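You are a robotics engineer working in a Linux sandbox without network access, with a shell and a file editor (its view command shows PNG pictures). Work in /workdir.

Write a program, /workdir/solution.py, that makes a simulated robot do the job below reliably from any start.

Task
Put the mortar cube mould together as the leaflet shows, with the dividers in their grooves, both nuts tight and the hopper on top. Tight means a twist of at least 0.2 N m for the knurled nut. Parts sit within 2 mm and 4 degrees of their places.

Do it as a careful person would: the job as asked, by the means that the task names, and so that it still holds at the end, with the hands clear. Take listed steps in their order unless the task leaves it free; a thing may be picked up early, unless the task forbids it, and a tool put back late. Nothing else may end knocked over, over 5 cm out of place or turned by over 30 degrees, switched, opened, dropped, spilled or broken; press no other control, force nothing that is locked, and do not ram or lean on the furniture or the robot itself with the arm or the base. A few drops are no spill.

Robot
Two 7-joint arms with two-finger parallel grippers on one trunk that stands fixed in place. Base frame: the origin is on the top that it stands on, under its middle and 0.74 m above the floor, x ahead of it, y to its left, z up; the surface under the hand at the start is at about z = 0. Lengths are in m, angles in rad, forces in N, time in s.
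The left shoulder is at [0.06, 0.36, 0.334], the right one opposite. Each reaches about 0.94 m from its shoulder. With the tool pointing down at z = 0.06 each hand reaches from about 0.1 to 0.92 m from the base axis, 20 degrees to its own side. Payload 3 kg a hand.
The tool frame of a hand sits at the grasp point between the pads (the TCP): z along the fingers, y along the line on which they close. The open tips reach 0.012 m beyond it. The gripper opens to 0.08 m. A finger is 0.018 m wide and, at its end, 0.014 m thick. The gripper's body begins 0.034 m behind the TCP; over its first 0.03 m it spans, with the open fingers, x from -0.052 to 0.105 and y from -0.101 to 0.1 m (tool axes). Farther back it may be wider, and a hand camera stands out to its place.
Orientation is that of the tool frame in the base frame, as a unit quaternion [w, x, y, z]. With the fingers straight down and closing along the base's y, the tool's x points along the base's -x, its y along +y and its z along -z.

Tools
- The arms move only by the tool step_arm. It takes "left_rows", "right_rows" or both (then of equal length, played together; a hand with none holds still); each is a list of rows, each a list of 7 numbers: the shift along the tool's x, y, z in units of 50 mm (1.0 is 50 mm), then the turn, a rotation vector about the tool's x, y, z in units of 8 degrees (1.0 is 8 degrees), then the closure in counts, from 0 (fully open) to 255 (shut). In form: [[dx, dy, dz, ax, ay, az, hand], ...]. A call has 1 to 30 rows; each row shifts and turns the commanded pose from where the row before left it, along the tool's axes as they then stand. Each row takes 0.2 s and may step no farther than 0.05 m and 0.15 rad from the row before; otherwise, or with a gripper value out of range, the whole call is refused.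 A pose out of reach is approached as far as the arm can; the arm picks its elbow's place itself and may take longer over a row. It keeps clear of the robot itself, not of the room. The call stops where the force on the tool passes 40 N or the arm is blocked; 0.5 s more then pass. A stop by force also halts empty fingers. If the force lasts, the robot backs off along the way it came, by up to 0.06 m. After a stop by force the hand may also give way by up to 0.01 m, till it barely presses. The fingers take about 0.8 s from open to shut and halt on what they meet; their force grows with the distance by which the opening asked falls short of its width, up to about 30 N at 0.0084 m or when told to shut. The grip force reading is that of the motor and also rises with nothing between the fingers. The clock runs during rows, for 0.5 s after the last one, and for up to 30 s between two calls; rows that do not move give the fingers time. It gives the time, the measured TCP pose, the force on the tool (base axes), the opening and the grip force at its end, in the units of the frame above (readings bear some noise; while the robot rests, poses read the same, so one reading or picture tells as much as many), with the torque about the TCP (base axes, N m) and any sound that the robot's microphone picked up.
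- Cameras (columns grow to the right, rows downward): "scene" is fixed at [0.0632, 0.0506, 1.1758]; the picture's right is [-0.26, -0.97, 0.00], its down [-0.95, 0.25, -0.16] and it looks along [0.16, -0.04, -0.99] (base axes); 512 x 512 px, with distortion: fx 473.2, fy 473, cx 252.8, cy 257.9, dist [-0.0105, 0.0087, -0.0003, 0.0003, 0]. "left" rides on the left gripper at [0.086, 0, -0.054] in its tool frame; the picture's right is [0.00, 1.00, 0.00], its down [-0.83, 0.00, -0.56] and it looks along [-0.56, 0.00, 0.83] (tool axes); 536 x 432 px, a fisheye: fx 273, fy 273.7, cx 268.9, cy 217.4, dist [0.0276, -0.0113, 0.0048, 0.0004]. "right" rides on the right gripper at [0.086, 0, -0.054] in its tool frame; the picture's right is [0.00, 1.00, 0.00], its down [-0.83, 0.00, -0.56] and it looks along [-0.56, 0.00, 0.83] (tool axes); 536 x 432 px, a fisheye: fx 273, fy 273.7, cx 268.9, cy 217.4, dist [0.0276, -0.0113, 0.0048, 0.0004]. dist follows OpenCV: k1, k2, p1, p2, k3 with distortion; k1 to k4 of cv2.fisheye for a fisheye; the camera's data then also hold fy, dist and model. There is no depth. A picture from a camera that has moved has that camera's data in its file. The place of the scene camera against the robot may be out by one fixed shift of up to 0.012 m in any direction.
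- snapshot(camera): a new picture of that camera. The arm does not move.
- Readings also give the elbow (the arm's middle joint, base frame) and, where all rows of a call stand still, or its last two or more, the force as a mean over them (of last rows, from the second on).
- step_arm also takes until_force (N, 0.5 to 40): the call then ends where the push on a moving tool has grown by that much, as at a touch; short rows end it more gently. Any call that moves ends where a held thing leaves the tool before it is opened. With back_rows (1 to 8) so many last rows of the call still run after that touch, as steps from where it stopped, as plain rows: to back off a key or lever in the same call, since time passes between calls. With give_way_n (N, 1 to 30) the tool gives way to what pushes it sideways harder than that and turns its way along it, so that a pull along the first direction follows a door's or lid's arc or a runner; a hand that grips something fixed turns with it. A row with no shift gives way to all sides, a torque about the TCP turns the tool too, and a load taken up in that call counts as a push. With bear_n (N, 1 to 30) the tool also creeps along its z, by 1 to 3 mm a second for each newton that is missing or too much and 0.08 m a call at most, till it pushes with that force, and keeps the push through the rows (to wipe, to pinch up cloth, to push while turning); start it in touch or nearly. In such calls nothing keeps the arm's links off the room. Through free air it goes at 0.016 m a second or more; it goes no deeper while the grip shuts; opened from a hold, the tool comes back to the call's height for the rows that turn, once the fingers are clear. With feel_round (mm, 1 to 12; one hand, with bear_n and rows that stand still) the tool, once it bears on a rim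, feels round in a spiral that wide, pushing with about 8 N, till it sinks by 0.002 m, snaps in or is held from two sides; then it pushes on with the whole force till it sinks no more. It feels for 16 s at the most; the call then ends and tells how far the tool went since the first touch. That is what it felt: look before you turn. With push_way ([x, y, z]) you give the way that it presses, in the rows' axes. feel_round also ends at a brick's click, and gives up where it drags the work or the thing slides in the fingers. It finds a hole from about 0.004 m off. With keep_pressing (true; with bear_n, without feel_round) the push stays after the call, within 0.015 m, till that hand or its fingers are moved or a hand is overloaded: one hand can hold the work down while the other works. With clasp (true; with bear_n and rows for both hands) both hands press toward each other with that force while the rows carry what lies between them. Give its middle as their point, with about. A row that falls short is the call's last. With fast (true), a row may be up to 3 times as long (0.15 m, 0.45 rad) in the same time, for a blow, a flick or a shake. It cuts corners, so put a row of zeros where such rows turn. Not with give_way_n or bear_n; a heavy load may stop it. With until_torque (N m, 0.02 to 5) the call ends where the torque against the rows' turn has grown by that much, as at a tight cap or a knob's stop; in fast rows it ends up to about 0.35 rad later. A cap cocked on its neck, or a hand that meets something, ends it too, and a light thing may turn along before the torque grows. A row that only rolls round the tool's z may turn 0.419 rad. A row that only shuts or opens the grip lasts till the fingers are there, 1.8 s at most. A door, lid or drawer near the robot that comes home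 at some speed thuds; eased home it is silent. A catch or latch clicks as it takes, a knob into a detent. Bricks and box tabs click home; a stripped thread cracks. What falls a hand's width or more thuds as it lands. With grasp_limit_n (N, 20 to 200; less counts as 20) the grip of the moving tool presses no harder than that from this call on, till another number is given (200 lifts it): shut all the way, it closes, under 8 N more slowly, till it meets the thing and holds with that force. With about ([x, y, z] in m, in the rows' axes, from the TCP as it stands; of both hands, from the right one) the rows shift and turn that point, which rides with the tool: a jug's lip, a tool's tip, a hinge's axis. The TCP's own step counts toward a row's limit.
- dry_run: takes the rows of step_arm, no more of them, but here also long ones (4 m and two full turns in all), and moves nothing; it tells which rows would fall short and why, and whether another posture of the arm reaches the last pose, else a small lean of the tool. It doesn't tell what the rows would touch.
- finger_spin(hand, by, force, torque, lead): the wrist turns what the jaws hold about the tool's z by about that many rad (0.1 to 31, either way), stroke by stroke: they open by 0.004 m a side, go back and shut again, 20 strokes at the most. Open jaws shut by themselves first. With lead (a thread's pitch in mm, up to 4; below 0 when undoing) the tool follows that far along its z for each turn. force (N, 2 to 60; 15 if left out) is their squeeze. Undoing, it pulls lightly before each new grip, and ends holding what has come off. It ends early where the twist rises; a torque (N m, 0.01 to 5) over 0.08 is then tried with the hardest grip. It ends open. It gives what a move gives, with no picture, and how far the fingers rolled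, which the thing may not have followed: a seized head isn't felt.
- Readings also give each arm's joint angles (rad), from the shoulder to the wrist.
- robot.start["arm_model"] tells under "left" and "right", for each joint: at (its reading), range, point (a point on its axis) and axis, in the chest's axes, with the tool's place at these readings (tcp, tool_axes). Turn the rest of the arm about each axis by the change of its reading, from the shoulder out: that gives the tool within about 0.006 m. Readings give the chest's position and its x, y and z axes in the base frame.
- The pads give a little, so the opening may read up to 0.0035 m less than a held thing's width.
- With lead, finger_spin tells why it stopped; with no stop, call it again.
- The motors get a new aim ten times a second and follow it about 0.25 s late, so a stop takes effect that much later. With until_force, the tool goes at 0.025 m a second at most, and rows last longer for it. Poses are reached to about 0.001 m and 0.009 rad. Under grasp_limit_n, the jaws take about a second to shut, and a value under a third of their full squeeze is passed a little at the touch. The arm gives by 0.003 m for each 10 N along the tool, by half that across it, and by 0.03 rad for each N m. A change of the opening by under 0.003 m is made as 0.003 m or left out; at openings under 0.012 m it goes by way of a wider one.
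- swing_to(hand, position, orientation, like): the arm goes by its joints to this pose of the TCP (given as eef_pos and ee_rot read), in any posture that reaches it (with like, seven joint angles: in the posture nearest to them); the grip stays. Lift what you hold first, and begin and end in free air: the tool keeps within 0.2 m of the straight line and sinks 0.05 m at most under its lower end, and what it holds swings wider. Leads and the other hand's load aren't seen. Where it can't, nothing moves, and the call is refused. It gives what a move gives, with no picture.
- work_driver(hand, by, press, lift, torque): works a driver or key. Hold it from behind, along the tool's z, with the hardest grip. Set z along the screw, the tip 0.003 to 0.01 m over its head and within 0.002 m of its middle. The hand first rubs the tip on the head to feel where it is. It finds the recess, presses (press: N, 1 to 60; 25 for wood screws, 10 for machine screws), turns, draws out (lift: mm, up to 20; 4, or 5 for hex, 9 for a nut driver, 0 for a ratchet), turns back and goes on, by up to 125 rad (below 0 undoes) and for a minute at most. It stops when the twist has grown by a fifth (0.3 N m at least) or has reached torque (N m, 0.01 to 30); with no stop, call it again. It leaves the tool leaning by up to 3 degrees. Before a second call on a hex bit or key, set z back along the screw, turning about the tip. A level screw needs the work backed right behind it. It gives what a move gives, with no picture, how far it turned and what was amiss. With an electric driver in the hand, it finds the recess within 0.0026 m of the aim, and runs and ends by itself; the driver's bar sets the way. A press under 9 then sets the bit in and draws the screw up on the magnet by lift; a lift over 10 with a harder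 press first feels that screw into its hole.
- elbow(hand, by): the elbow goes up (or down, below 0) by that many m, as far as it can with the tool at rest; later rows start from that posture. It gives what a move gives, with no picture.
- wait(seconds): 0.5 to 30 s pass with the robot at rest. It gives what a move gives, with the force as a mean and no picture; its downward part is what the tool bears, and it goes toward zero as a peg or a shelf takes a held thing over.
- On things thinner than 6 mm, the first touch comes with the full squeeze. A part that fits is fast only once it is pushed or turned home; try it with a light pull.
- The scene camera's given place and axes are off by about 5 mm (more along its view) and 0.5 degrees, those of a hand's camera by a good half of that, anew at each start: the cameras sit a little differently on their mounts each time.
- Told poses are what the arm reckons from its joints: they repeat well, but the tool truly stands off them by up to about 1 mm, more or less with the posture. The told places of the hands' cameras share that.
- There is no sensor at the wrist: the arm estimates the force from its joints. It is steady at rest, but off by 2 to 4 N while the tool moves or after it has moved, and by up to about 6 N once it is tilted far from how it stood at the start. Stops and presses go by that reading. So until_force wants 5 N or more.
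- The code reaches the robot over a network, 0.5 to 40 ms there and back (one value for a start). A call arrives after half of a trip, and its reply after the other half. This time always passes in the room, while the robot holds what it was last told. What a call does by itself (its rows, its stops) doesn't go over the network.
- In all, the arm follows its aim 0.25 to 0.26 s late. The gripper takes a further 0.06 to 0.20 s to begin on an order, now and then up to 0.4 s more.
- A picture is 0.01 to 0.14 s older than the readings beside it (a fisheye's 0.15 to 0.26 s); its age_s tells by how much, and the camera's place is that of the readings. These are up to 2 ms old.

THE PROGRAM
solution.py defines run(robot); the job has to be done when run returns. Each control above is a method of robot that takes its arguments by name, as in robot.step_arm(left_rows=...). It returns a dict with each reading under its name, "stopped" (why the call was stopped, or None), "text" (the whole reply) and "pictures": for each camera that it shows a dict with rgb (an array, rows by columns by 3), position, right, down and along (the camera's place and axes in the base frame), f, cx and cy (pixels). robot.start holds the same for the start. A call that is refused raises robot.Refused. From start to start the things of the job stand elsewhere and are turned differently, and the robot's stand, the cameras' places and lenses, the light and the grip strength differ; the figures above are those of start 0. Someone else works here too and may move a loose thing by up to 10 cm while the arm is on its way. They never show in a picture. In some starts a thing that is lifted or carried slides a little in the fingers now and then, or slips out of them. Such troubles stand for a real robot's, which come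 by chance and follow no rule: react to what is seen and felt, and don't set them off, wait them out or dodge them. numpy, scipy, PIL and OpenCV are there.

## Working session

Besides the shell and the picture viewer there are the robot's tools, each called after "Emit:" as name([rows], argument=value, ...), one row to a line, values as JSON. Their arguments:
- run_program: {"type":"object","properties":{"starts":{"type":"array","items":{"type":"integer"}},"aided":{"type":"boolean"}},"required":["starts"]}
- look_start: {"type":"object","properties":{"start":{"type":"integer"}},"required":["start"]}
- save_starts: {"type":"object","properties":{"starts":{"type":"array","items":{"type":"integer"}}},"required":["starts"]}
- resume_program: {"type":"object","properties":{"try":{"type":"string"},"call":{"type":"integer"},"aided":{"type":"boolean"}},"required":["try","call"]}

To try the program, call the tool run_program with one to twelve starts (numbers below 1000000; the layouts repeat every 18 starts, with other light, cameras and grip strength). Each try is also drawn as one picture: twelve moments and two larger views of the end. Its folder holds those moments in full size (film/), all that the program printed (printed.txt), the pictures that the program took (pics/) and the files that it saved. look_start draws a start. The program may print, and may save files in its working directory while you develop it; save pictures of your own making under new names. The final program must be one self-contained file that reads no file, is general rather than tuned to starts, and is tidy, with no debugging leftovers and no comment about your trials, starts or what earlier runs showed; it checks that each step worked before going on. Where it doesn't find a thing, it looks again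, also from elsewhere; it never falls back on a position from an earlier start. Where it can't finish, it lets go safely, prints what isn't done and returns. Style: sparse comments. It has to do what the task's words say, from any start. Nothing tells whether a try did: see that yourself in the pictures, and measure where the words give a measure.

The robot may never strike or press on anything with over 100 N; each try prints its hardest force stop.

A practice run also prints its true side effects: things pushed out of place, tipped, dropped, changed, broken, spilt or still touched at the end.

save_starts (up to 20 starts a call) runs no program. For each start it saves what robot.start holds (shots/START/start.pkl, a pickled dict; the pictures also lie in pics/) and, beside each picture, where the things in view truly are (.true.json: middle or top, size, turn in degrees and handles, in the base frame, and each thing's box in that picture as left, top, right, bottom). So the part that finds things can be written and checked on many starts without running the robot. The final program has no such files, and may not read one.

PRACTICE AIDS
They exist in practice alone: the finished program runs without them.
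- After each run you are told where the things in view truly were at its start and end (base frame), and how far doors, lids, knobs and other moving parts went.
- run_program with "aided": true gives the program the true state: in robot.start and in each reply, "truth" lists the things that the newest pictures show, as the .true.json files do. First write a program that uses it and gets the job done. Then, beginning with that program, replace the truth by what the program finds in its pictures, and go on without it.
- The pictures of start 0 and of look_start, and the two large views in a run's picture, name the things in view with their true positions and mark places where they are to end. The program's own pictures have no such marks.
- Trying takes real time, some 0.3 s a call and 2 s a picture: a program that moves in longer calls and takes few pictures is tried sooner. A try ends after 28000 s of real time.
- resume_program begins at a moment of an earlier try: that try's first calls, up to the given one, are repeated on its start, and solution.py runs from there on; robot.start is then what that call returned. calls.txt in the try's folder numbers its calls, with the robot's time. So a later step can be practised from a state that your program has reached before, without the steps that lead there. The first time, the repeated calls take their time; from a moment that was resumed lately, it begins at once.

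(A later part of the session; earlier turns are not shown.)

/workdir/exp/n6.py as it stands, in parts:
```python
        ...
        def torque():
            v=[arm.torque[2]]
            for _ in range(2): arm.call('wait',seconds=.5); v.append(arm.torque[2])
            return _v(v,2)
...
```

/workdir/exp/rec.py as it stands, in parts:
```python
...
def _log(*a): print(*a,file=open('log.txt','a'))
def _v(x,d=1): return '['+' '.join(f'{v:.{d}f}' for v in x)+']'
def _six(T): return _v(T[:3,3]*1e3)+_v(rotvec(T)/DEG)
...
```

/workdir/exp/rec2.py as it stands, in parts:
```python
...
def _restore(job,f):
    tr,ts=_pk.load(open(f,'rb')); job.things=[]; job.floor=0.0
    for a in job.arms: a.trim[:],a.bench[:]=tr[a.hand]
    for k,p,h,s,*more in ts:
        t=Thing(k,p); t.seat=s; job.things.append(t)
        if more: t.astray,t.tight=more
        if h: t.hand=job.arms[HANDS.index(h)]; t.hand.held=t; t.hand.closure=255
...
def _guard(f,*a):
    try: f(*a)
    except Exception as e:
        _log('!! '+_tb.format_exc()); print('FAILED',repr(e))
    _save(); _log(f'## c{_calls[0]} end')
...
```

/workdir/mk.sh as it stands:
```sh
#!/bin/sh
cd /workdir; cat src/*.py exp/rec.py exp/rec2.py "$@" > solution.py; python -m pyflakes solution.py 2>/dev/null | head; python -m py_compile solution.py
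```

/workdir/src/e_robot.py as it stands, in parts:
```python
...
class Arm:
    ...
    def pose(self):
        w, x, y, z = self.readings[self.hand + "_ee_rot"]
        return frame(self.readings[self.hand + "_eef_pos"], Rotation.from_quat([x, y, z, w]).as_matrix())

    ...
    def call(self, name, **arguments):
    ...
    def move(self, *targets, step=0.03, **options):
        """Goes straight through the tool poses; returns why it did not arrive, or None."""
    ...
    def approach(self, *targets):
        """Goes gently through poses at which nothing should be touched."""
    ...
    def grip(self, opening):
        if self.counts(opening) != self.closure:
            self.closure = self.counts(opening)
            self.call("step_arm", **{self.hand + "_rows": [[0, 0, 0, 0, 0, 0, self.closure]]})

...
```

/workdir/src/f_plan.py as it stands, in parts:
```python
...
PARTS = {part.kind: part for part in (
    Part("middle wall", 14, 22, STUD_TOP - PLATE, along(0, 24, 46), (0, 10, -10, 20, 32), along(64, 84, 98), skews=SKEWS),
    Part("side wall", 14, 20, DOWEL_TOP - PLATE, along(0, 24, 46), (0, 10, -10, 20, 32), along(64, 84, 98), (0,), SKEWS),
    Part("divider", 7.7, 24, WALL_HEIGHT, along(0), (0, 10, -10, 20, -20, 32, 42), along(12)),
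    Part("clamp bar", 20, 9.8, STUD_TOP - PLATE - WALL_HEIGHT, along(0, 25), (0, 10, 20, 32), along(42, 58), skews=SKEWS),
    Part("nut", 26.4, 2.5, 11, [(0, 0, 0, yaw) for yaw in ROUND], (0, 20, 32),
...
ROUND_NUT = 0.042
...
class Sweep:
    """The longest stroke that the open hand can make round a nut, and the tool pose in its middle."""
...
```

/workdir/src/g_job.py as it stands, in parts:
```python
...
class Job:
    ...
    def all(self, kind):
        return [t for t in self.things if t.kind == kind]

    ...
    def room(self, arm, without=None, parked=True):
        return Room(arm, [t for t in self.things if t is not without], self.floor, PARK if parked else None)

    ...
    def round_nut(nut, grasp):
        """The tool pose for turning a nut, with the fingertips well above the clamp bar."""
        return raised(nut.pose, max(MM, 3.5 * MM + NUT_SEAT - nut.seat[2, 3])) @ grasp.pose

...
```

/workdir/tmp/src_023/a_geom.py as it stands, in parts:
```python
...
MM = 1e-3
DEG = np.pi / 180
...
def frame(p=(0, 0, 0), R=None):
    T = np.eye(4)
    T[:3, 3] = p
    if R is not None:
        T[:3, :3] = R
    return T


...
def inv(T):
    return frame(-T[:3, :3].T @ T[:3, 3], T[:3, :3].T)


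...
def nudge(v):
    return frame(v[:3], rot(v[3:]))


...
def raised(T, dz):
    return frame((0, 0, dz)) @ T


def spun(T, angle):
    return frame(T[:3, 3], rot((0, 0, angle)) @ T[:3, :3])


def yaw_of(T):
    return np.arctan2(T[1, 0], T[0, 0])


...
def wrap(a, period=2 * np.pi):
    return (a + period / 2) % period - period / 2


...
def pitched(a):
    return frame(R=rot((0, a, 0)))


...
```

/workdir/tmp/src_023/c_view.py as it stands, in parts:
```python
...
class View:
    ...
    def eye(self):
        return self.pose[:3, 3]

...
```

```bash
cd /workdir && sed -n '/c275 seated/,$p' runs/025_start66/log.txt | grep -v "wait\|snap" | cut -c1-170; tail -80 runs/025_start66/calls.txt | grep -v "wait\|snap" | cut -c1-120; grep -B3 -A3 "until_torque" runs/012_start21/log.txt | cut -c1-220 | tail -50
```

```text
## c275 seated
c276 1231s step_arm r n=7 until_force=10 p=[384.2 321.5 82.7] F=[0.3 -0.5 -1.6] Tz=-0.05 w=0.0425
c277 1233s step_arm r n=1  p=[384.5 322.0 82.7] F=[1.7 1.9 -1.4] Tz=-0.02 w=0.0262
c278 1237s step_arm r n=16  p=[384.9 321.4 82.7] F=[1.9 -0.7 -0.1] Tz=0.0 w=0.0262
c281 1240s step_arm r n=1  p=[384.9 321.3 82.6] F=[0.7 -1.0 -0.1] Tz=0.01 w=0.0423
## slow [0.00 0.04 -0.14] [0.01 0.01 0.01] 23.7 [0.385, 0.322, 0.074] turned 2172 [384.9 321.4 82.6][-90.2 155.5 0.2]
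c285 1244s step_arm r n=7 until_force=10 p=[384.6 321.4 83.1] F=[-0.1 0.5 -2.2] Tz=0.07 w=0.0423
c286 1245s step_arm r n=1  p=[385.0 321.9 83.2] F=[1.0 2.4 -2.3] Tz=0.04 w=0.0262
c287 1247s step_arm r n=8  p=[384.9 321.4 82.5] F=[0.2 -1.4 0.0] Tz=-0.17 w=0.0265
c290 1250s step_arm r n=1  p=[384.9 321.4 82.5] F=[0.5 -1.3 -0.1] Tz=-0.1 w=0.0423
## mid [-0.17 -0.09 -0.25] [-0.10 -0.09 -0.10] 23.8 [0.385, 0.322, 0.074] turned 2172 [384.9 321.4 82.5][-90.5 155.5 0.2]
c294 1254s step_arm r n=7 until_force=10 p=[384.7 321.1 82.3] F=[0.9 -1.0 -1.9] Tz=0.05 w=0.0423
c295 1255s step_arm r n=1  p=[385.1 321.9 82.4] F=[3.0 2.7 -1.8] Tz=-0.01 w=0.0262
c296 1256s step_arm r n=4 until_torque=0.9 p=[384.9 321.3 82.3] F=[-0.2 -0.3 -0.7] Tz=0.07 w=0.0265
c299 1259s step_arm r n=1  p=[384.9 321.3 82.3] F=[0.3 -0.5 -0.8] Tz=0.04 w=0.0425
## normal [0.07 0.02 -0.07] [0.04 0.05 0.04] 24.1 [0.385, 0.322, 0.074] turned 2172 [384.9 321.3 82.3][93.1 -154.1 -0.0]
c303 1262s step_arm r n=5 until_force=10 p=[383.7 321.5 82.4] F=[-0.1 -1.5 -1.9] Tz=-0.02 w=0.0425
c304 1264s step_arm r n=1  p=[384.1 322.3 83.4] F=[-0.6 0.7 -0.1] Tz=0.0 w=0.0262
c305 1265s step_arm r n=4 until_torque=0.9 p=[384.5 321.2 82.5] F=[0.7 0.0 -1.2] Tz=0.27 w=0.0265
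c308 1268s step_arm r n=1  p=[384.6 321.2 82.4] F=[0.3 -0.5 -1.2] Tz=0.19 w=0.0425
## normal [0.27 0.23 0.15] [0.19 0.19 0.19] 23.4 [0.385, 0.322, 0.074] turned 2172 [384.5 321.2 82.4][93.2 -153.9 -0.0]
c312 1272s step_arm r n=5 until_force=10 p=[385.1 320.7 82.8] F=[-0.1 -0.5 -0.8] Tz=0.06 w=0.0425
c313 1273s step_arm r n=1  p=[385.6 321.3 82.9] F=[2.1 3.4 -1.1] Tz=-0.01 w=0.0262
c314 1274s step_arm r n=3  p=[384.7 320.4 82.7] F=[-0.3 -1.6 -0.7] Tz=0.25 w=0.0257
c317 1277s step_arm r n=1  p=[384.7 320.4 82.7] F=[0.9 -1.1 -1.2] Tz=0.09 w=0.0418
## plain [0.25 -0.07 0.07] [0.09 0.08 0.07] 23.6 [0.385, 0.322, 0.074] turned 2173 [384.7 320.4 82.6][-117.3 136.4 0.2]
c321 1281s step_arm r n=5 until_force=10 p=[383.8 320.7 79.2] F=[-0.5 -0.6 -1.6] Tz=0.04 w=0.0418
c322 1282s step_arm r n=1 until_force=10 p=[384.8 321.1 80.4] F=[0.0 -0.7 -1.7] Tz=0.01 w=0.0418
c323 1283s step_arm r n=1  p=[385.3 321.5 80.3] F=[-0.9 -3.2 -1.0] Tz=-0.05 w=0.0265
c324 1284s step_arm r n=4  p=[384.9 322.1 80.3] F=[-0.7 -2.5 -1.0] Tz=0.05 w=0.0265
c327 1287s step_arm r n=1  p=[384.9 322.1 80.2] F=[0.3 -1.4 -1.0] Tz=-0.05 w=0.0415
## deep [0.05 -0.04 -0.13] [-0.05 -0.04 -0.05] 24.1 [0.385, 0.322, 0.074] turned 2174 [384.9 322.1 80.2][93.4 -153.9 -0.0]
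c331 1291s step_arm r n=5 until_force=10 p=[385.0 322.5 84.0] F=[-0.8 -0.3 -1.6] Tz=0.03 w=0.0415
c332 1292s step_arm r n=1  p=[384.6 322.1 83.5] F=[-1.3 -0.7 -1.5] Tz=0.02 w=0.0265
c333 1293s step_arm r n=4 grasp_limit_n=200 p=[384.8 322.2 83.3] F=[0.0 -2.1 -0.4] Tz=0.04 w=0.0265
c336 1296s step_arm r n=1  p=[384.8 322.3 83.3] F=[0.2 -1.5 -0.3] Tz=-0.02 w=0.0425
## lift [0.04 -0.03 -0.09] [-0.02 -0.02 -0.02] 24.6 [0.385, 0.322, 0.074] turned 2175 [384.8 322.3 83.3][93.6 -153.6 -0.2]
c340 1300s step_arm r n=5 until_force=10 p=[384.3 321.9 83.5] F=[0.5 -0.2 0.2] Tz=-0.01 w=0.0425
c341 1301s step_arm r n=1  p=[384.4 322.2 83.7] F=[1.2 -0.5 1.3] Tz=0.01 w=0.0265
c342 1302s step_arm r n=3 fast=True p=[384.5 321.7 83.1] F=[-2.0 -2.0 -1.6] Tz=0.36 w=0.0257
c345 1305s step_arm r n=1  p=[384.7 321.9 83.5] F=[-1.3 -1.8 -1.7] Tz=0.05 w=0.0418
## fast [0.36 0.22 0.31] [0.05 0.04 0.05] 23.7 [0.385, 0.322, 0.074] turned 2175 [384.7 322.0 83.6][-111.4 141.3 0.0]
c349 1315s finger_spin r n=0 by=1 torque=0.3 force=60 lead=1 p=[384.5 321.9 83.6] F=[-1.2 -0.1 -0.6] Tz=-0.04 w=0.0408 | fingers rolled: 0.995 / strokes: 1
## spin 0.3 [0.385, 0.322, 0.074] turned 2176 [384.5 321.9 83.6][-29.3 177.4 0.0] [1.11 0.96 0.02 1.23 -0.02 0.95 0.81] None
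c351 1322s finger_spin r n=0 by=1 torque=0.6 force=60 lead=1 p=[385.0 321.8 83.5] F=[0.7 -0.5 -2.1] Tz=-0.01 w=0.04 | fingers rolled: 0.995 / strokes: 1
## spin 0.6 [0.385, 0.322, 0.074] turned 2176 [385.0 321.8 83.5][59.2 169.9 0.0] [1.19 0.97 -0.09 1.23 0.09 0.95 1.76] None
c353 1324s step_arm r n=1  p=[384.9 321.8 83.4] F=[0.8 -0.5 -2.1] Tz=0.01 w=0.043
c354 1324s step_arm r n=2  p=[384.8 321.2 128.0] F=[-0.9 -0.8 -1.4] Tz=0.06 w=0.043
## c354 end
939 1231.4 s step_arm
940 1233.0 s step_arm
941 1236.7 s step_arm
944 1239.7 s step_arm
948 1243.6 s step_arm
949 1244.7 s step_arm
950 1246.8 s step_arm
953 1249.7 s step_arm
957 1253.7 s step_arm
958 1254.6 s step_arm
959 1255.9 s step_arm
962 1258.8 s step_arm
966 1262.4 s step_arm
967 1264.0 s step_arm
968 1265.3 s step_arm
971 1268.2 s step_arm
975 1271.7 s step_arm
976 1272.8 s step_arm
977 1274.2 s step_arm
980 1277.1 s step_arm
984 1280.8 s step_arm
985 1281.5 s step_arm
986 1283.1 s step_arm
987 1284.4 s step_arm
990 1287.3 s step_arm
994 1291.0 s step_arm
995 1292.0 s step_arm
996 1293.3 s step_arm
999 1296.2 s step_arm
1003 1299.9 s step_arm
1004 1301.0 s step_arm
1005 1302.2 s step_arm
1008 1305.2 s step_arm
1012 1314.7 s finger_spin
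1014 1322.2 s finger_spin
1016 1323.5 s step_arm
1017 1324.4 s step_arm
level [-98.0 -0.0 69.6][0.0 0.0 0.0] tool [1.4 -0.3 89.0][151.9 96.5 0.2] q [0.62 0.47 0.18 2.13 -0.15 0.56 0.52]
c6 661s step_arm l n=1  p=[460.3 -52.6 83.8] F=[0.4 1.3 0.3] Tz=-0.16 w=0.0408
c7 662s step_arm l n=1  p=[460.1 -52.8 83.8] F=[0.1 0.4 0.5] Tz=-0.14 w=0.0257
c8 664s step_arm l n=9 until_torque=0.4 p=[459.3 -52.1 83.6] F=[-1.5 4.5 1.0] Tz=-0.3 w=0.0257
c9 666s wait l n=0 seconds=0.5 p=[459.3 -52.1 83.6] F=[-1.5 4.1 0.7] Tz=-0.28 w=0.0257
c10 667s step_arm l n=1  p=[459.3 -52.1 83.6] F=[0.2 -0.1 0.9] Tz=-0.26 w=0.0396
c11 668s wait l n=0 seconds=0.5 p=[459.2 -52.1 83.5] F=[0.2 -0.1 0.9] Tz=-0.26 w=0.0396
--
level [-98.0 -0.1 69.4][0.0 0.0 0.0] tool [1.4 0.7 82.7][-58.5 169.5 0.1] q [-0.01 0.69 0.81 2.07 -0.78 0.73 -2.68]
c13 670s step_arm l n=9  p=[460.4 -52.9 83.6] F=[2.1 -0.5 0.9] Tz=-0.38 w=0.0396
c14 671s step_arm l n=1  p=[459.6 -52.5 83.7] F=[1.1 1.3 1.6] Tz=-0.23 w=0.0257
c15 673s step_arm l n=9 until_torque=0.4 p=[459.8 -52.5 83.6] F=[0.7 2.5 -0.4] Tz=-0.27 w=0.0257
c16 674s wait l n=0 seconds=0.5 p=[459.9 -52.5 83.6] F=[0.6 1.4 -0.5] Tz=-0.26 w=0.0257
c17 676s step_arm l n=1  p=[459.9 -52.5 83.5] F=[0.5 1.2 -0.6] Tz=-0.24 w=0.0396
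c18 676s wait l n=0 seconds=0.5 p=[459.8 -52.5 83.6] F=[0.5 1.2 -0.5] Tz=-0.24 w=0.0396
--
level [-98.0 -0.0 68.8][0.0 0.0 0.0] tool [0.9 -0.1 82.7][-59.4 169.3 0.2] q [-0.01 0.69 0.81 2.07 -0.78 0.73 -2.67]
c20 679s step_arm l n=9  p=[459.8 -52.7 83.5] F=[0.6 0.2 -0.8] Tz=-0.2 w=0.0396
c21 680s step_arm l n=1  p=[460.0 -52.7 83.6] F=[0.9 0.8 -1.0] Tz=-0.22 w=0.0259
c22 682s step_arm l n=9 until_torque=0.4 p=[459.6 -52.2 83.5] F=[0.0 2.6 2.1] Tz=-0.35 w=0.0257
c23 683s wait l n=0 seconds=0.5 p=[459.6 -52.2 83.5] F=[-0.3 2.9 1.8] Tz=-0.36 w=0.0257
c24 684s step_arm l n=1  p=[459.8 -53.3 83.4] F=[0.3 -0.7 1.4] Tz=-0.31 w=0.0398
c25 686s wait l n=0 seconds=0.5 p=[459.9 -53.1 83.4] F=[0.4 -0.7 1.4] Tz=-0.31 w=0.0398
--
c31 759s step_arm l n=5  p=[460.8 -51.0 83.9] F=[0.8 -1.4 1.4] Tz=-0.2 w=0.0412
c32 760s wait l n=0 seconds=0.5 p=[460.5 -51.2 83.8] F=[0.6 -0.9 1.2] Tz=-0.2 w=0.0412
c33 762s step_arm l n=1  p=[461.0 -52.2 84.1] F=[2.3 -5.5 1.3] Tz=-0.26 w=0.0255
c34 762s step_arm l n=3 until_torque=0.3 p=[460.7 -52.4 84.1] F=[0.5 -2.2 1.0] Tz=-0.31 w=0.0256 | stopped in row 2 (left hand): the torque grew by the amount asked; the commanded pose is now the measured one
c35 763s wait l n=0 seconds=0.5 p=[460.7 -52.4 84.0] F=[-2.1 1.4 3.3] Tz=-0.36 w=0.0255
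q [0.17 0.59 0.62 2.09 -0.59 0.64 -1.64]
c36 764s step_arm l n=1  p=[460.7 -52.4 84.0] F=[-0.2 -0.5 1.2] Tz=-0.25 w=0.0395
--
truth [('mould base', [0.455, 0.046, 0.038], [0.0, 0.076], 93.0), ('clamp bar', [0.45, 0.144, 0.056], [0.047, 0.065], -87.0), ('clamp bar', [0.461, -0.052, 0.056], [0.047, 0.065], 93.0), ('knurled nut', [0.613, 0.275, 0.
c39 766s wait l n=0 seconds=0.5 p=[460.7 -52.4 84.0] F=[-0.2 -0.5 1.1] Tz=-0.25 w=0.0395
c40 767s step_arm l n=1  p=[460.7 -52.4 84.0] F=[-0.7 1.1 3.0] Tz=-0.26 w=0.0255
c41 769s step_arm l n=3 until_torque=0.5 p=[461.0 -53.2 84.5] F=[0.5 0.2 0.6] Tz=-0.1 w=0.0256 | stopped in row 3 (left hand): the torque grew by the amount asked; the commanded pose is now the measured one
c42 770s wait l n=0 seconds=0.5 p=[461.0 -53.2 84.5] F=[0.2 0.2 0.6] Tz=0.05 w=0.0255
q [0.04 0.65 0.75 2.08 -0.72 0.69 -2.33]
c43 770s step_arm l n=1  p=[461.0 -53.2 84.5] F=[0.1 0.4 0.4] Tz=-0.12 w=0.0395
--
truth [('mould base', [0.455, 0.046, 0.038], [0.0, 0.076], 93.0), ('clamp bar', [0.45, 0.144, 0.056], [0.047, 0.065], -87.0), ('clamp bar', [0.461, -0.052, 0.056], [0.047, 0.065], 93.0), ('knurled nut', [0.613, 0.275, 0.
c46 773s wait l n=0 seconds=0.5 p=[461.0 -53.2 84.5] F=[0.0 0.5 0.3] Tz=-0.12 w=0.0395
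c47 774s step_arm l n=1  p=[461.1 -53.2 84.5] F=[0.4 0.3 0.4] Tz=-0.02 w=0.0255
c48 775s step_arm l n=3 until_torque=0.8 p=[459.9 -53.2 84.8] F=[-3.7 2.1 1.1] Tz=-0.4 w=0.0256
c49 776s wait l n=0 seconds=0.5 p=[459.9 -53.3 84.8] F=[-3.1 0.8 -0.2] Tz=-0.27 w=0.0255
q [-0.09 0.75 0.91 2.06 -0.88 0.78 -3.25]
c50 777s step_arm l n=1  p=[459.9 -53.3 84.8] F=[0.7 0.4 -0.2] Tz=-0.39 w=0.0395
```

```bash
cd /workdir && cat > exp/n7.py <<'E'

def run(robot):
    job=Job(robot); _restore(job,'/workdir/runs/025_start66/c275.pkl'); arm=job.arms[1]; self=job
    nut=[n for n in job.all('nut') if not n.tight][0]
    turned=[2172,None]
    def truth():
        r=arm.call('snapshot',camera=arm.hand)
        t=[t for t in r.get('truth',[]) if 'nut' in t['name']]
        if not t: return 'none'
        t=t[0]
        if turned[1] is not None: turned[0]+=(turned[1]-t['yaw']+180)%360-180
        turned[1]=t['yaw']; return '%s yaw %s turned %.0f'%(t['centre'],t['yaw'],turned[0])
    def test():
        _log('## t0',truth())
        sweep=Sweep(self.room(arm, nut), frame(self.round_nut(nut, PARTS['nut'].grasps[0])[:3, 3], arm.aim[:3, :3]), arm.q); M=sweep.middle
        def stroke(name,by,mod=np.eye(4),dz=0,row=.39,centre=True,**opt):
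            now = wrap(yaw_of(arm.aim) - yaw_of(M))
            arm.approach(*[raised(spun(M, a),dz)@mod for a in np.linspace(now, by/2, 3)]); arm.grip(0)
            C=frame((*(arm.pose@inv(mod))[:2,3],M[2,3]+dz),M[:3,:3]) if centre else raised(M,dz)
            w=arm.opening
            s=arm.move(*[spun(C,a)@mod for a in np.linspace(by/2,-by/2,int(by/row)+2)[1:]],**opt)
            f=arm.readings[arm.hand+'_wrist_force']; arm.grip(ROUND_NUT); _log('##',name,w,s,_v(f),truth(),_six(arm.pose))
            arm.approach(spun(M,wrap(yaw_of(arm.aim@inv(mod)) - yaw_of(M))))
        stroke('shallow',1.1,dz=.008)
        stroke('rolled',1.1,nudge(np.array([0,0,0,4*DEG,0,0])))
        stroke('pitched',1.1,pitched(15*DEG),dz=.002)
        stroke('eccentric',1.1,frame((.006,0,0)))
        stroke('deep',1.1,dz=-.004)
        for k in range(3): stroke('long',3.8)
        # dwell just past the flats
        flat_yaw=None
        arm.approach(spun(M,wrap(yaw_of(arm.aim)-yaw_of(M))/2),M); arm.grip(0); T=frame((*arm.pose[:2,3],M[2,3]),M[:3,:3]); ws=[]
        for a in np.arange(0,.6,.05):
            arm.move(spun(T,-a)); arm.call('wait',seconds=1); ws.append((arm.opening,a,arm.torque[2]))
        arm.grip(ROUND_NUT); _log('## dwell',ws,truth())
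        for a in np.arange(.6,1.15,.06):
            arm.move(spun(T,-a)); arm.grip(0); w=arm.opening; arm.grip(ROUND_NUT); _log('## hammer %.2f'%a,w,truth())
        for k in range(2):
            arm.approach(M,spun(M,1.2)); arm.grip(0)
            try:
                r=arm.call('step_arm',**{arm.hand+'_rows':[[0,0,0,0,0,8.5,255]]*2},fast=True)
            except Trouble as e: _log('## refused',e)
            arm.aim=arm.pose; arm.grip(ROUND_NUT); _log('## flick',truth(),_six(arm.pose))
        arm.move(raised(arm.aim,.045))
    _guard(test)
E
./mk.sh exp/n7.py; sed -n 936,940p runs/025_start66/calls.txt
```

```text
936 1228.5 s wait
937 1229.5 s wait
938 1229.5 s snapshot
939 1231.4 s step_arm
940 1233.0 s step_arm
```

Emit:
resume_program(try="025_start66", call=938, aided=true)

```text
start 66: the program ran to its end; ended at 1395 s after 130 calls; force stops 1, the hardest at 46 N; side effects: none; picture: runs/026_start66/film.png
truly, at the start (base frame, m): mould base middle [0.391, 0.224, 0.038], turned -86.0 degrees; mould middle wall middle [0.25, 0.217, 0.02], turned 89.0 degrees; mould side wall middle [0.171, 0.563, 0.02], turned 134.0 degrees; mould side wall middle [0.221, -0.16, 0.02], turned 98.0 degrees; mould divider middle [0.37, 0.508, 0.026], turned -97.0 degrees; mould divider middle [0.365, 0.47, 0.026], turned -97.0 degrees; mould divider middle [0.36, 0.433, 0.026], turned -97.0 degrees; mould divider middle [0.355, 0.395, 0.026], turned -97.0 degrees; clamp bar middle [0.129, 0.222, 0.009], turned -86.0 degrees; mould divider middle [0.313, 0.023, 0.026], turned -86.0 degrees; mould divider middle [0.316, -0.015, 0.026], turned -86.0 degrees; mould divider middle [0.319, -0.053, 0.026], turned -86.0 degrees; mould divider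 middle [0.322, -0.091, 0.026], turned -86.0 degrees; clamp bar middle [0.523, 0.518, 0.009], turned -143.0 degrees; filling hopper middle [0.508, -0.116, 0.02], turned -170.0 degrees; knurled nut middle [0.448, 0.418, 0.009], turned -78.0 degrees
truly, at the end (base frame, m): mould base middle [0.391, 0.224, 0.038], turned -87.0 degrees; mould middle wall middle [0.391, 0.224, 0.035], turned -86.0 degrees; mould side wall middle [0.337, 0.221, 0.035], turned -86.0 degrees; mould side wall middle [0.445, 0.227, 0.035], turned 93.0 degrees; mould divider middle [0.369, 0.15, 0.035], turned 93.0 degrees; mould divider middle [0.366, 0.198, 0.035], turned -87.0 degrees; mould divider middle [0.362, 0.246, 0.035], turned -86.0 degrees; mould divider middle [0.359, 0.294, 0.035], turned -86.0 degrees; clamp bar middle [0.385, 0.322, 0.056], turned -86.0 degrees; mould divider middle [0.423, 0.154, 0.035], turned -87.0 degrees; mould divider middle [0.42, 0.202, 0.035], turned -86.0 degrees; mould divider middle [0.414, 0.298, 0.035], turned -86.0 degrees; mould divider middle [0.416, 0.249, 0.035], turned -87.0 degrees; clamp bar middle [0.397, 0.126, 0.056], turned -87.0 degrees; filling hopper middle [0.508, -0.116, 0.02], turned -170.0 degrees; knurled nut middle [0.385, 0.322, 0.074], turned -146.0 degrees
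```

```bash
cd /workdir; grep "##\|!!\|finger_spin" runs/026_start66/log.txt | cut -c1-760
```

```text
## t0 [0.385, 0.322, 0.074] yaw -143.0 turned 2172
## shallow 0.0255 None [3.0 -0.6 0.0] [0.385, 0.322, 0.074] yaw -143.0 turned 2172 [384.2 322.4 91.0][-117.2 136.5 0.2]
## rolled 0.026 None [3.2 0.9 -1.4] [0.385, 0.322, 0.074] yaw -143.0 turned 2172 [383.4 322.8 82.9][-115.3 134.7 -4.6]
## pitched 0.0257 None [5.8 4.9 -1.4] [0.385, 0.322, 0.074] yaw -143.0 turned 2172 [384.6 321.3 86.2][109.8 -128.0 14.1]
## eccentric 0.0257 stopped in row 9 (right hand): the force on the tool passed its limit at 46 N (the readings are from after the stop); the commanded pose is now the measured one [1.6 -5.6 -2.4] [0.385, 0.322, 0.074] yaw -144.0 turned 2173 [387.0 299.8 82.0][128.1 -124.9 1.1]
## deep 0.026 None [-1.0 1.7 -1.0] [0.385, 0.322, 0.074] yaw -144.0 turned 2173 [385.6 321.8 79.6][-117.0 136.5 0.4]
## long 0.0262 None [-1.4 2.5 -0.8] [0.385, 0.322, 0.074] yaw -145.0 turned 2174 [385.3 321.2 84.3][5.8 -179.8 -0.2]
## long 0.0262 None [-0.1 -0.6 -1.3] [0.385, 0.322, 0.074] yaw -145.0 turned 2174 [385.2 322.0 83.1][6.5 -179.9 -0.0]
## long 0.0262 None [3.3 -0.2 -0.9] [0.385, 0.322, 0.074] yaw -146.0 turned 2175 [384.5 322.1 83.2][-6.1 179.8 0.0]
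## dwell [(0.026, np.float64(0.0), np.float64(-0.2)), (0.0257, np.float64(0.05), np.float64(-0.19)), (0.0257, np.float64(0.1), np.float64(0.12)), (0.026, np.float64(0.15000000000000002), np.float64(0.11)), (0.0262, np.float64(0.2), np.float64(0.06)), (0.0262, np.float64(0.25), np.float64(0.15)), (0.0265, np.float64(0.30000000000000004), np.float64(-0.07)), (0.0265, np.float64(0.35000000000000003), np.float64(0.0)), (0.0265, np.float64(0.4), np.float64(-0.05)), (0.0262, np.float64(0.45), np.float64(0.06)), (0.026, np.float64(0.5), np.float64(0.03)), (0.0257, np.float64(0.55), np.float64(-0.11))] [0.385, 0.322, 0.074] yaw -146.0 turned 2175
## hammer 0.60 0.0257 [0.385, 0.322, 0.074] yaw -146.0 turned 2175
## hammer 0.66 0.026 [0.385, 0.322, 0.074] yaw -146.0 turned 2175
## hammer 0.72 0.026 [0.385, 0.322, 0.074] yaw -146.0 turned 2175
## hammer 0.78 0.0262 [0.385, 0.322, 0.074] yaw -146.0 turned 2175
## hammer 0.84 0.0265 [0.385, 0.322, 0.074] yaw -146.0 turned 2175
## hammer 0.90 0.0265 [0.385, 0.322, 0.074] yaw -146.0 turned 2175
## hammer 0.96 0.0262 [0.385, 0.322, 0.074] yaw -146.0 turned 2175
## hammer 1.02 0.026 [0.385, 0.322, 0.074] yaw -146.0 turned 2175
## hammer 1.08 0.0257 [0.385, 0.322, 0.074] yaw -146.0 turned 2175
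## hammer 1.14 0.0257 [0.385, 0.322, 0.074] yaw -146.0 turned 2175
!! REFUSED step_arm the right arm refused: row 1 steps farther than a row can; nothing moved []
## refused the right arm refused: row 1 steps farther than a row can; nothing moved
## flick [0.385, 0.322, 0.074] yaw -146.0 turned 2175 [385.4 322.0 83.5][-179.7 -3.1 -0.4]
!! REFUSED step_arm the right arm refused: row 1 steps farther than a row can; nothing moved []
## refused the right arm refused: row 1 steps farther than a row can; nothing moved
## flick [0.385, 0.322, 0.074] yaw -146.0 turned 2175 [384.5 321.0 82.4][-179.5 -2.2 0.4]
## c130 end
```

```bash
cd /workdir && python - <<'E'
s=open('exp/n7.py').read()
a=s.index("        stroke('shallow'"); b=s.index("        arm.move(raised(arm.aim,.045))")
s=s[:a]+'''        F=lambda: _v(arm.readings[arm.hand+'_wrist_force'])
        def pull(name):
            T=arm.aim; _log('## free',F(),_six(arm.pose)); arm.grip(0)
            for dz in (2,4,6):
                arm.move(raised(T,dz*MM),step=.002); f=F(); arm.call('wait',seconds=1); _log('## pull',name,dz,f,F(),_six(arm.pose),arm.torque[2])
            arm.grip(ROUND_NUT); arm.approach(T); _log('## after',truth())
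        pull('seated')
        stroke('undo',-1.2)
        pull('loose')
        stroke('run in',2.6)
        for u in (1.3,1.45,1.1,.8):
            stroke('undo',-u)
            stroke('run in',2.6)
'''+s[b:]
s=s.replace("int(by/row)+2","int(abs(by)/row)+2")
open('exp/n8.py','w').write(s)
E
./mk.sh exp/n8.py
```

```text
(no output)
```

Emit:
resume_program(try="025_start66", call=938, aided=true)

```text
start 66: the program ran to its end; ended at 1240 s after 10 calls; force stops 0; side effects: none; picture: runs/027_start66/film.png
truly, at the start (base frame, m): mould base middle [0.391, 0.224, 0.038], turned -86.0 degrees; mould middle wall middle [0.25, 0.217, 0.02], turned 89.0 degrees; mould side wall middle [0.171, 0.563, 0.02], turned 134.0 degrees; mould side wall middle [0.221, -0.16, 0.02], turned 98.0 degrees; mould divider middle [0.37, 0.508, 0.026], turned -97.0 degrees; mould divider middle [0.365, 0.47, 0.026], turned -97.0 degrees; mould divider middle [0.36, 0.433, 0.026], turned -97.0 degrees; mould divider middle [0.355, 0.395, 0.026], turned -97.0 degrees; clamp bar middle [0.129, 0.222, 0.009], turned -86.0 degrees; mould divider middle [0.313, 0.023, 0.026], turned -86.0 degrees; mould divider middle [0.316, -0.015, 0.026], turned -86.0 degrees; mould divider middle [0.319, -0.053, 0.026], turned -86.0 degrees; mould divider middle [0.322, -0.091, 0.026], turned -86.0 degrees; clamp bar middle [0.523, 0.518, 0.009], turned -143.0 degrees; filling hopper middle [0.508, -0.116, 0.02], turned -170.0 degrees; knurled nut middle [0.448, 0.418, 0.009], turned -78.0 degrees
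truly, at the end (base frame, m): mould base middle [0.391, 0.224, 0.038], turned -87.0 degrees; mould middle wall middle [0.391, 0.224, 0.035], turned -86.0 degrees; mould side wall middle [0.337, 0.22, 0.035], turned -86.0 degrees; mould side wall middle [0.445, 0.227, 0.035], turned 94.0 degrees; mould divider middle [0.369, 0.15, 0.035], turned 94.0 degrees; mould divider middle [0.366, 0.198, 0.035], turned -87.0 degrees; mould divider middle [0.362, 0.246, 0.035], turned -86.0 degrees; mould divider middle [0.359, 0.294, 0.035], turned -86.0 degrees; clamp bar middle [0.385, 0.322, 0.056], turned -86.0 degrees; mould divider middle [0.423, 0.153, 0.035], turned -87.0 degrees; mould divider middle [0.42, 0.201, 0.035], turned -86.0 degrees; mould divider middle [0.414, 0.298, 0.035], turned -86.0 degrees; mould divider middle [0.416, 0.249, 0.035], turned -87.0 degrees; clamp bar middle [0.397, 0.126, 0.056], turned -87.0 degrees; filling hopper middle [0.508, -0.116, 0.02], turned -170.0 degrees; knurled nut middle [0.385, 0.322, 0.074], turned -143.0 degrees
FAILED Trouble('the right hand did not get through: it fell short')
```

```bash
cd /workdir; grep "##\|!!\|finger_spin" runs/027_start66/log.txt | cut -c1-360
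```

```text
## t0 [0.385, 0.322, 0.074] yaw -143.0 turned 2172
## free [-0.8 -1.1 -1.3] [384.4 321.6 82.5][61.2 -169.3 0.2]
## pull seated 2 [1.0 -2.6 -5.0] [1.3 -2.6 -5.4] [384.4 321.7 82.5][61.1 -169.2 0.2] 0.14
## pull seated 4 [2.5 -0.3 -9.5] [2.5 -0.1 -9.6] [384.4 321.7 82.5][61.2 -169.3 0.4] 0.15
## pull seated 6 [3.0 1.1 -12.2] [3.0 1.3 -12.3] [384.3 321.6 82.7][61.1 -169.2 0.4] 0.13
!! Traceback (most recent call last):
    arm.grip(ROUND_NUT); arm.approach(T); _log('## after',truth())
## c10 end
```

```bash
cd /workdir && grep "^c" runs/027_start66/log.txt | cut -c1-200; python - <<'E'
s=open('exp/n8.py').read()
s=s.replace("arm.grip(ROUND_NUT); arm.approach(T); _log('## after',truth())","arm.move(T); arm.grip(ROUND_NUT); arm.aim=arm.pose; arm.approach(T); _log('## after',truth())")
s=s.replace("        pull('seated')\n","""        def loaded(dz):
            arm.approach(*[spun(M,a) for a in np.linspace(wrap(yaw_of(arm.aim)-yaw_of(M)),.6,3)]); arm.grip(0)
            go=lambda rows,**k: arm.call('step_arm',**{arm.hand+'_rows':rows},**k)
            go([[0,0,-dz/50,0,0,0,255]]); _log('## loaded',dz,F(),arm.torque[2])
            for k in range(4):
                go([[0,0,0,0,0,.5,255]]); t=arm.torque[2]; arm.call('wait',seconds=.5); _log('## step',F(),t,arm.torque[2],arm.opening,truth())
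            go([[0,0,0,0,0,2,255]]*4); _log('## turned',F(),arm.torque[2],_six(arm.pose),truth())
            arm.grip(ROUND_NUT); arm.aim=arm.pose; _log('## open',F(),arm.torque[2],_six(arm.pose),truth())
        loaded(3); loaded(-3)
""").replace("        pull('loose')\n","")
open('exp/n8.py','w').write(s)
E
./mk.sh exp/n8.py
```

```text
c2 1231s step_arm r n=1  p=[384.4 321.6 82.5] F=[-0.4 -0.2 -1.3] Tz=0.13 w=0.0265
c3 1232s step_arm r n=2  p=[384.4 321.7 82.5] F=[1.0 -2.6 -5.0] Tz=0.13 w=0.0265
c4 1233s wait r n=0 seconds=1 p=[384.4 321.7 82.5] F=[1.3 -2.6 -5.4] Tz=0.14 w=0.0265
c5 1234s step_arm r n=2  p=[384.4 321.7 82.5] F=[2.5 -0.3 -9.5] Tz=0.13 w=0.0265
c6 1236s wait r n=0 seconds=1 p=[384.4 321.7 82.5] F=[2.5 -0.1 -9.6] Tz=0.15 w=0.0265
c7 1237s step_arm r n=2  p=[384.3 321.6 82.7] F=[3.0 1.1 -12.2] Tz=0.13 w=0.0265
c8 1238s wait r n=0 seconds=1 p=[384.3 321.6 82.7] F=[3.0 1.3 -12.3] Tz=0.13 w=0.0265
c9 1240s step_arm r n=1  p=[384.3 321.7 82.8] F=[-0.6 -1.2 -1.2] Tz=0.13 w=0.0425
c10 1240s step_arm r n=1 until_force=10 p=[383.6 322.2 88.3] F=[-0.6 -0.6 -1.2] Tz=0.15 w=0.0425
```

Emit:
resume_program(try="025_start66", call=938, aided=true)

```text
start 66: the program ran to its end; ended at 1346 s after 101 calls; force stops 0; side effects: none; picture: runs/028_start66/film.png
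truly, at the start (base frame, m): mould base middle [0.391, 0.224, 0.038], turned -86.0 degrees; mould middle wall middle [0.25, 0.217, 0.02], turned 89.0 degrees; mould side wall middle [0.171, 0.563, 0.02], turned 134.0 degrees; mould side wall middle [0.221, -0.16, 0.02], turned 98.0 degrees; mould divider middle [0.37, 0.508, 0.026], turned -97.0 degrees; mould divider middle [0.365, 0.47, 0.026], turned -97.0 degrees; mould divider middle [0.36, 0.433, 0.026], turned -97.0 degrees; mould divider middle [0.355, 0.395, 0.026], turned -97.0 degrees; clamp bar middle [0.129, 0.222, 0.009], turned -86.0 degrees; mould divider middle [0.313, 0.023, 0.026], turned -86.0 degrees; mould divider middle [0.316, -0.015, 0.026], turned -86.0 degrees; mould divider middle [0.319, -0.053, 0.026], turned -86.0 degrees; mould divider middle [0.322, -0.091, 0.026], turned -86.0 degrees; clamp bar middle [0.523, 0.518, 0.009], turned -143.0 degrees; filling hopper middle [0.508, -0.116, 0.02], turned -170.0 degrees; knurled nut middle [0.448, 0.418, 0.009], turned -78.0 degrees
truly, at the end (base frame, m): mould base middle [0.391, 0.224, 0.038], turned -87.0 degrees; mould middle wall middle [0.391, 0.224, 0.035], turned -86.0 degrees; mould side wall middle [0.337, 0.22, 0.035], turned -86.0 degrees; mould side wall middle [0.445, 0.227, 0.035], turned 94.0 degrees; mould divider middle [0.369, 0.15, 0.035], turned 94.0 degrees; mould divider middle [0.366, 0.198, 0.035], turned -87.0 degrees; mould divider middle [0.362, 0.246, 0.035], turned -86.0 degrees; mould divider middle [0.359, 0.294, 0.035], turned -86.0 degrees; clamp bar middle [0.385, 0.322, 0.056], turned -86.0 degrees; mould divider middle [0.423, 0.153, 0.035], turned -87.0 degrees; mould divider middle [0.42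, 0.201, 0.035], turned -86.0 degrees; mould divider middle [0.414, 0.298, 0.035], turned -86.0 degrees; mould divider middle [0.416, 0.249, 0.035], turned -87.0 degrees; clamp bar middle [0.397, 0.126, 0.056], turned -87.0 degrees; filling hopper middle [0.508, -0.116, 0.02], turned -170.0 degrees; knurled nut middle [0.385, 0.322, 0.074], turned -145.0 degrees
```

```bash
cd /workdir; grep "##\|!!\|finger_spin" runs/028_start66/log.txt | cut -c1-360
```

```text
## t0 [0.385, 0.322, 0.074] yaw -143.0 turned 2172
## loaded 3 [0.9 3.2 -4.0] -0.03
## step [1.2 3.9 -4.4] 0.13 0.09 0.0257 [0.385, 0.322, 0.074] yaw -143.0 turned 2172
## step [1.8 3.5 -4.4] 0.24 0.14 0.0257 [0.385, 0.322, 0.074] yaw -143.0 turned 2172
## step [1.4 1.8 -2.6] 0.26 0.21 0.026 [0.385, 0.322, 0.074] yaw -143.0 turned 2172
## step [0.4 1.8 -3.4] 0.17 0.19 0.0262 [0.385, 0.322, 0.074] yaw -143.0 turned 2172
## turned [0.0 -2.7 -2.8] 0.17 [384.8 321.6 86.5][-99.2 149.9 0.2] [0.385, 0.322, 0.074] yaw -143.0 turned 2172
## open [-0.5 0.1 -2.0] 0.08 [384.2 322.5 86.6][-99.2 149.9 0.2] [0.385, 0.322, 0.074] yaw -143.0 turned 2172
## loaded -3 [2.2 1.2 3.0] -0.1
## step [0.1 -2.6 3.3] -0.03 -0.02 0.0257 [0.385, 0.322, 0.074] yaw -143.0 turned 2172
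## step [2.7 -0.7 1.9] 0.27 0.05 0.0257 [0.385, 0.322, 0.074] yaw -143.0 turned 2172
## step [1.6 -2.1 3.2] 0.22 0.11 0.026 [0.385, 0.322, 0.074] yaw -144.0 turned 2173
## step [2.6 -1.7 4.5] 0.14 0.02 0.0262 [0.385, 0.322, 0.074] yaw -144.0 turned 2173
## turned [-1.0 -2.3 5.7] 0.22 [384.7 321.5 82.4][-100.2 149.4 0.2] [0.385, 0.322, 0.074] yaw -145.0 turned 2174
## open [-0.1 0.3 -1.0] 0.06 [384.7 321.4 82.2][-100.0 149.5 0.2] [0.385, 0.322, 0.074] yaw -145.0 turned 2174
## undo 0.0257 None [-1.9 -3.4 -0.2] [0.385, 0.322, 0.074] yaw -145.0 turned 2174 [385.0 322.8 83.5][-172.4 51.2 -0.0]
## run in 0.0265 None [2.7 -2.8 -2.4] [0.385, 0.322, 0.074] yaw -145.0 turned 2174 [383.9 322.7 83.0][58.4 -170.1 0.2]
## undo 0.026 None [-1.8 -2.4 0.7] [0.385, 0.322, 0.074] yaw -145.0 turned 2174 [384.5 323.0 83.6][173.5 -46.9 0.2]
## run in 0.0265 None [2.0 -0.9 -1.5] [0.385, 0.322, 0.074] yaw -145.0 turned 2174 [384.0 322.4 83.4][58.4 -170.0 0.4]
## undo 0.0262 None [-2.8 -2.8 1.3] [0.385, 0.322, 0.074] yaw -145.0 turned 2174 [385.0 322.8 83.8][175.4 -40.5 -0.4]
## run in 0.0265 None [0.3 -1.4 -0.3] [0.385, 0.322, 0.074] yaw -145.0 turned 2174 [385.2 322.7 83.5][58.2 -170.3 -0.0]
## undo 0.0257 None [-2.4 -2.0 0.1] [0.385, 0.322, 0.074] yaw -145.0 turned 2174 [384.7 323.3 83.4][171.0 -56.0 0.0]
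## run in 0.0265 None [0.2 0.0 -0.9] [0.385, 0.322, 0.074] yaw -145.0 turned 2174 [385.5 322.5 83.4][-58.4 170.1 0.0]
## undo 0.0262 None [-0.3 -2.1 0.1] [0.385, 0.322, 0.074] yaw -145.0 turned 2174 [384.6 322.1 83.9][166.4 -68.6 0.0]
## run in 0.0265 None [-0.3 1.4 -2.1] [0.385, 0.322, 0.074] yaw -145.0 turned 2174 [385.5 322.4 83.3][58.4 -170.1 -0.0]
## c101 end
```

```bash
cd /workdir && python - <<'E'
s=open('exp/n7.py').read()
a=s.index("        stroke('shallow'"); b=s.index("        arm.move(raised(arm.aim,.045))")
s=s[:a]+'''        F=lambda: _v(arm.readings[arm.hand+'_wrist_force'])
        go=lambda rows,**k: arm.call('step_arm',**{arm.hand+'_rows':rows},**k)
        def back(a,dz=0): arm.approach(*[raised(spun(M,b),dz) for b in np.linspace(wrap(yaw_of(arm.aim)-yaw_of(M)),a,3)])
        # tiny steps from a fresh grip
        for a in (0.3,0.47,0.64):
            back(a); t0=arm.torque[2]; arm.grip(0); out=[(arm.torque[2]-t0,arm.opening*1e3)]
            for k in range(6):
                go([[0,0,0,0,0,.09,255]]); out.append((arm.torque[2]-t0,yaw_of(arm.pose)/DEG))
            arm.grip(ROUND_NUT); arm.aim=arm.pose; _log('## tiny',*[_v(o,2) for o in out],truth())
        # sliding down while turning
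        for k in range(3):
            back(.8,.007); arm.grip(0); go([[0,0,.04,0,0,2.2,255]]*5); f=F(); arm.grip(ROUND_NUT); arm.aim=arm.pose; _log('## down',f,_six(arm.pose),truth())
        back(.8); arm.move(raised(arm.aim,.016)); arm.grip(0)
        arm.move(raised(arm.aim,-.008),step=.002,until_force=8); _log('## on top',F(),_six(arm.pose))
        go([[0,0,0,0,0,0,255]]*8+[[0,0,0,0,0,.7,255]]*8,bear_n=28); _log('## pressed',F(),arm.torque[2],_six(arm.pose),truth())
        go([[0,0,0,0,0,0,255]]*6+[[0,0,0,0,0,2.5,255]]*3,bear_n=28); _log('## pressed',F(),arm.torque[2],_six(arm.pose),truth())
        arm.aim=arm.pose; arm.move(raised(arm.aim,.02)); arm.grip(ROUND_NUT); _log('## off',arm.torque[2],truth())
'''+s[b:]
open('exp/n9.py','w').write(s)
E
./mk.sh exp/n9.py
```

```text
(no output)
```

Emit:
resume_program(try="025_start66", call=938, aided=true)

```text
start 66: the program ran to its end; ended at 1258 s after 34 calls; force stops 0; side effects: gang nut0 is still touched; picture: runs/029_start66/film.png
truly, at the start (base frame, m): mould base middle [0.391, 0.224, 0.038], turned -86.0 degrees; mould middle wall middle [0.25, 0.217, 0.02], turned 89.0 degrees; mould side wall middle [0.171, 0.563, 0.02], turned 134.0 degrees; mould side wall middle [0.221, -0.16, 0.02], turned 98.0 degrees; mould divider middle [0.37, 0.508, 0.026], turned -97.0 degrees; mould divider middle [0.365, 0.47, 0.026], turned -97.0 degrees; mould divider middle [0.36, 0.433, 0.026], turned -97.0 degrees; mould divider middle [0.355, 0.395, 0.026], turned -97.0 degrees; clamp bar middle [0.129, 0.222, 0.009], turned -86.0 degrees; mould divider middle [0.313, 0.023, 0.026], turned -86.0 degrees; mould divider middle [0.316, -0.015, 0.026], turned -86.0 degrees;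 mould divider middle [0.319, -0.053, 0.026], turned -86.0 degrees; mould divider middle [0.322, -0.091, 0.026], turned -86.0 degrees; clamp bar middle [0.523, 0.518, 0.009], turned -143.0 degrees; filling hopper middle [0.508, -0.116, 0.02], turned -170.0 degrees; knurled nut middle [0.448, 0.418, 0.009], turned -78.0 degrees
truly, at the end (base frame, m): mould base middle [0.391, 0.224, 0.038], turned -87.0 degrees; mould middle wall middle [0.391, 0.224, 0.035], turned -86.0 degrees; mould side wall middle [0.337, 0.22, 0.035], turned -86.0 degrees; mould side wall middle [0.445, 0.227, 0.035], turned 94.0 degrees; mould divider middle [0.369, 0.15, 0.035], turned 94.0 degrees; mould divider middle [0.366, 0.198, 0.035], turned -87.0 degrees; mould divider middle [0.362, 0.246, 0.035], turned -86.0 degrees; mould divider middle [0.359, 0.294, 0.035], turned -86.0 degrees; clamp bar middle [0.385, 0.322, 0.056], turned -86.0 degrees; mould divider middle [0.423, 0.153, 0.035], turned -87.0 degrees; mould divider middle [0.42, 0.201, 0.035], turned -86.0 degrees; mould divider middle [0.414, 0.298, 0.035], turned -86.0 degrees; mould divider middle [0.416, 0.249, 0.035], turned -87.0 degrees; clamp bar middle [0.397, 0.126, 0.056], turned -87.0 degrees; filling hopper middle [0.508, -0.116, 0.02], turned -170.0 degrees; knurled nut middle [0.385, 0.322, 0.074], turned -144.0 degrees
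FAILED Blocked('the right arm refused: row 1 steps farther than a row can; nothing moved')
```

```bash
cd /workdir; grep "##\|!!\|finger_spin" runs/029_start66/log.txt | cut -c1-360
```

```text
## t0 [0.385, 0.322, 0.074] yaw -143.0 turned 2172
## tiny [0.03 26.50] [0.11 -50.31] [0.17 -51.08] [0.12 -52.10] [0.16 -52.46] [0.09 -53.49] [0.18 -54.00] [0.385, 0.322, 0.074] yaw -143.0 turned 2172
## tiny [0.14 25.70] [0.26 -40.39] [0.27 -41.11] [0.20 -41.69] [0.16 -42.30] [0.26 -43.18] [0.20 -44.16] [0.385, 0.322, 0.074] yaw -144.0 turned 2173
## tiny [-0.01 26.20] [0.01 -31.58] [0.03 -32.41] [0.05 -32.88] [0.02 -33.97] [-0.03 -34.55] [0.01 -35.17] [0.385, 0.322, 0.074] yaw -144.0 turned 2173
!! REFUSED step_arm the right arm refused: row 1 steps farther than a row can; nothing moved []
!! Traceback (most recent call last):
    back(.8,.007); arm.grip(0); go([[0,0,.04,0,0,2.2,255]]*5); f=F(); arm.grip(ROUND_NUT); arm.aim=arm.pose; _log('## down',f,_six(arm.pose),truth())
## c34 end
```

```bash
cd /workdir && sed -i 's/for a in (0.3,0.47,0.64):/for a in ():/; s/go(\[\[0,0,.04,0,0,2.2,255\]\]\*5)/go([[0,0,.02,0,0,1,255]]*10)/; s/\[\[0,0,0,0,0,2.5,255\]\]\*3/[[0,0,0,0,0,1.05,255]]*7/' exp/n9.py && ./mk.sh exp/n9.py
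```

```text
(no output)
```

Emit:
resume_program(try="025_start66", call=938, aided=true)

```text
start 66: the program ran to its end; ended at 1241 s after 7 calls; force stops 0; side effects: none; picture: runs/030_start66/film.png
truly, at the start (base frame, m): mould base middle [0.391, 0.224, 0.038], turned -86.0 degrees; mould middle wall middle [0.25, 0.217, 0.02], turned 89.0 degrees; mould side wall middle [0.171, 0.563, 0.02], turned 134.0 degrees; mould side wall middle [0.221, -0.16, 0.02], turned 98.0 degrees; mould divider middle [0.37, 0.508, 0.026], turned -97.0 degrees; mould divider middle [0.365, 0.47, 0.026], turned -97.0 degrees; mould divider middle [0.36, 0.433, 0.026], turned -97.0 degrees; mould divider middle [0.355, 0.395, 0.026], turned -97.0 degrees; clamp bar middle [0.129, 0.222, 0.009], turned -86.0 degrees; mould divider middle [0.313, 0.023, 0.026], turned -86.0 degrees; mould divider middle [0.316, -0.015, 0.026], turned -86.0 degrees; mould divider middle [0.319, -0.053, 0.026], turned -86.0 degrees; mould divider middle [0.322, -0.091, 0.026], turned -86.0 degrees; clamp bar middle [0.523, 0.518, 0.009], turned -143.0 degrees; filling hopper middle [0.508, -0.116, 0.02], turned -170.0 degrees; knurled nut middle [0.448, 0.418, 0.009], turned -78.0 degrees
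truly, at the end (base frame, m): mould base middle [0.391, 0.224, 0.038], turned -87.0 degrees; mould middle wall middle [0.391, 0.224, 0.035], turned -86.0 degrees; mould side wall middle [0.337, 0.22, 0.035], turned -86.0 degrees; mould side wall middle [0.445, 0.227, 0.035], turned 94.0 degrees; mould divider middle [0.369, 0.15, 0.035], turned 94.0 degrees; mould divider middle [0.366, 0.198, 0.035], turned -87.0 degrees; mould divider middle [0.362, 0.246, 0.035], turned -86.0 degrees; mould divider middle [0.359, 0.294, 0.035], turned -86.0 degrees; clamp bar middle [0.385, 0.322, 0.056], turned -86.0 degrees; mould divider middle [0.423, 0.153, 0.035], turned -87.0 degrees; mould divider middle [0.42, 0.201, 0.035], turned -86.0 degrees; mould divider middle [0.414, 0.298, 0.035], turned -86.0 degrees; mould divider middle [0.416, 0.249, 0.035], turned -87.0 degrees; clamp bar middle [0.397, 0.126, 0.056], turned -87.0 degrees; filling hopper middle [0.508, -0.116, 0.02], turned -170.0 degrees; knurled nut middle [0.385, 0.322, 0.074], turned -143.0 degrees
FAILED Trouble('the right hand did not get through: it fell short')
```

```bash
cd /workdir; grep "##\|!!\|finger_spin" runs/030_start66/log.txt | cut -c1-360
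```

```text
## t0 [0.385, 0.322, 0.074] yaw -143.0 turned 2172
## down [1.0 -0.9 9.6] [385.2 324.2 88.4][-114.0 138.4 0.7] [0.385, 0.322, 0.074] yaw -143.0 turned 2172
!! Traceback (most recent call last):
    back(.8,.007); arm.grip(0); go([[0,0,.02,0,0,1,255]]*10); f=F(); arm.grip(ROUND_NUT); arm.aim=arm.pose; _log('## down',f,_six(arm.pose),truth())
## c7 end
```

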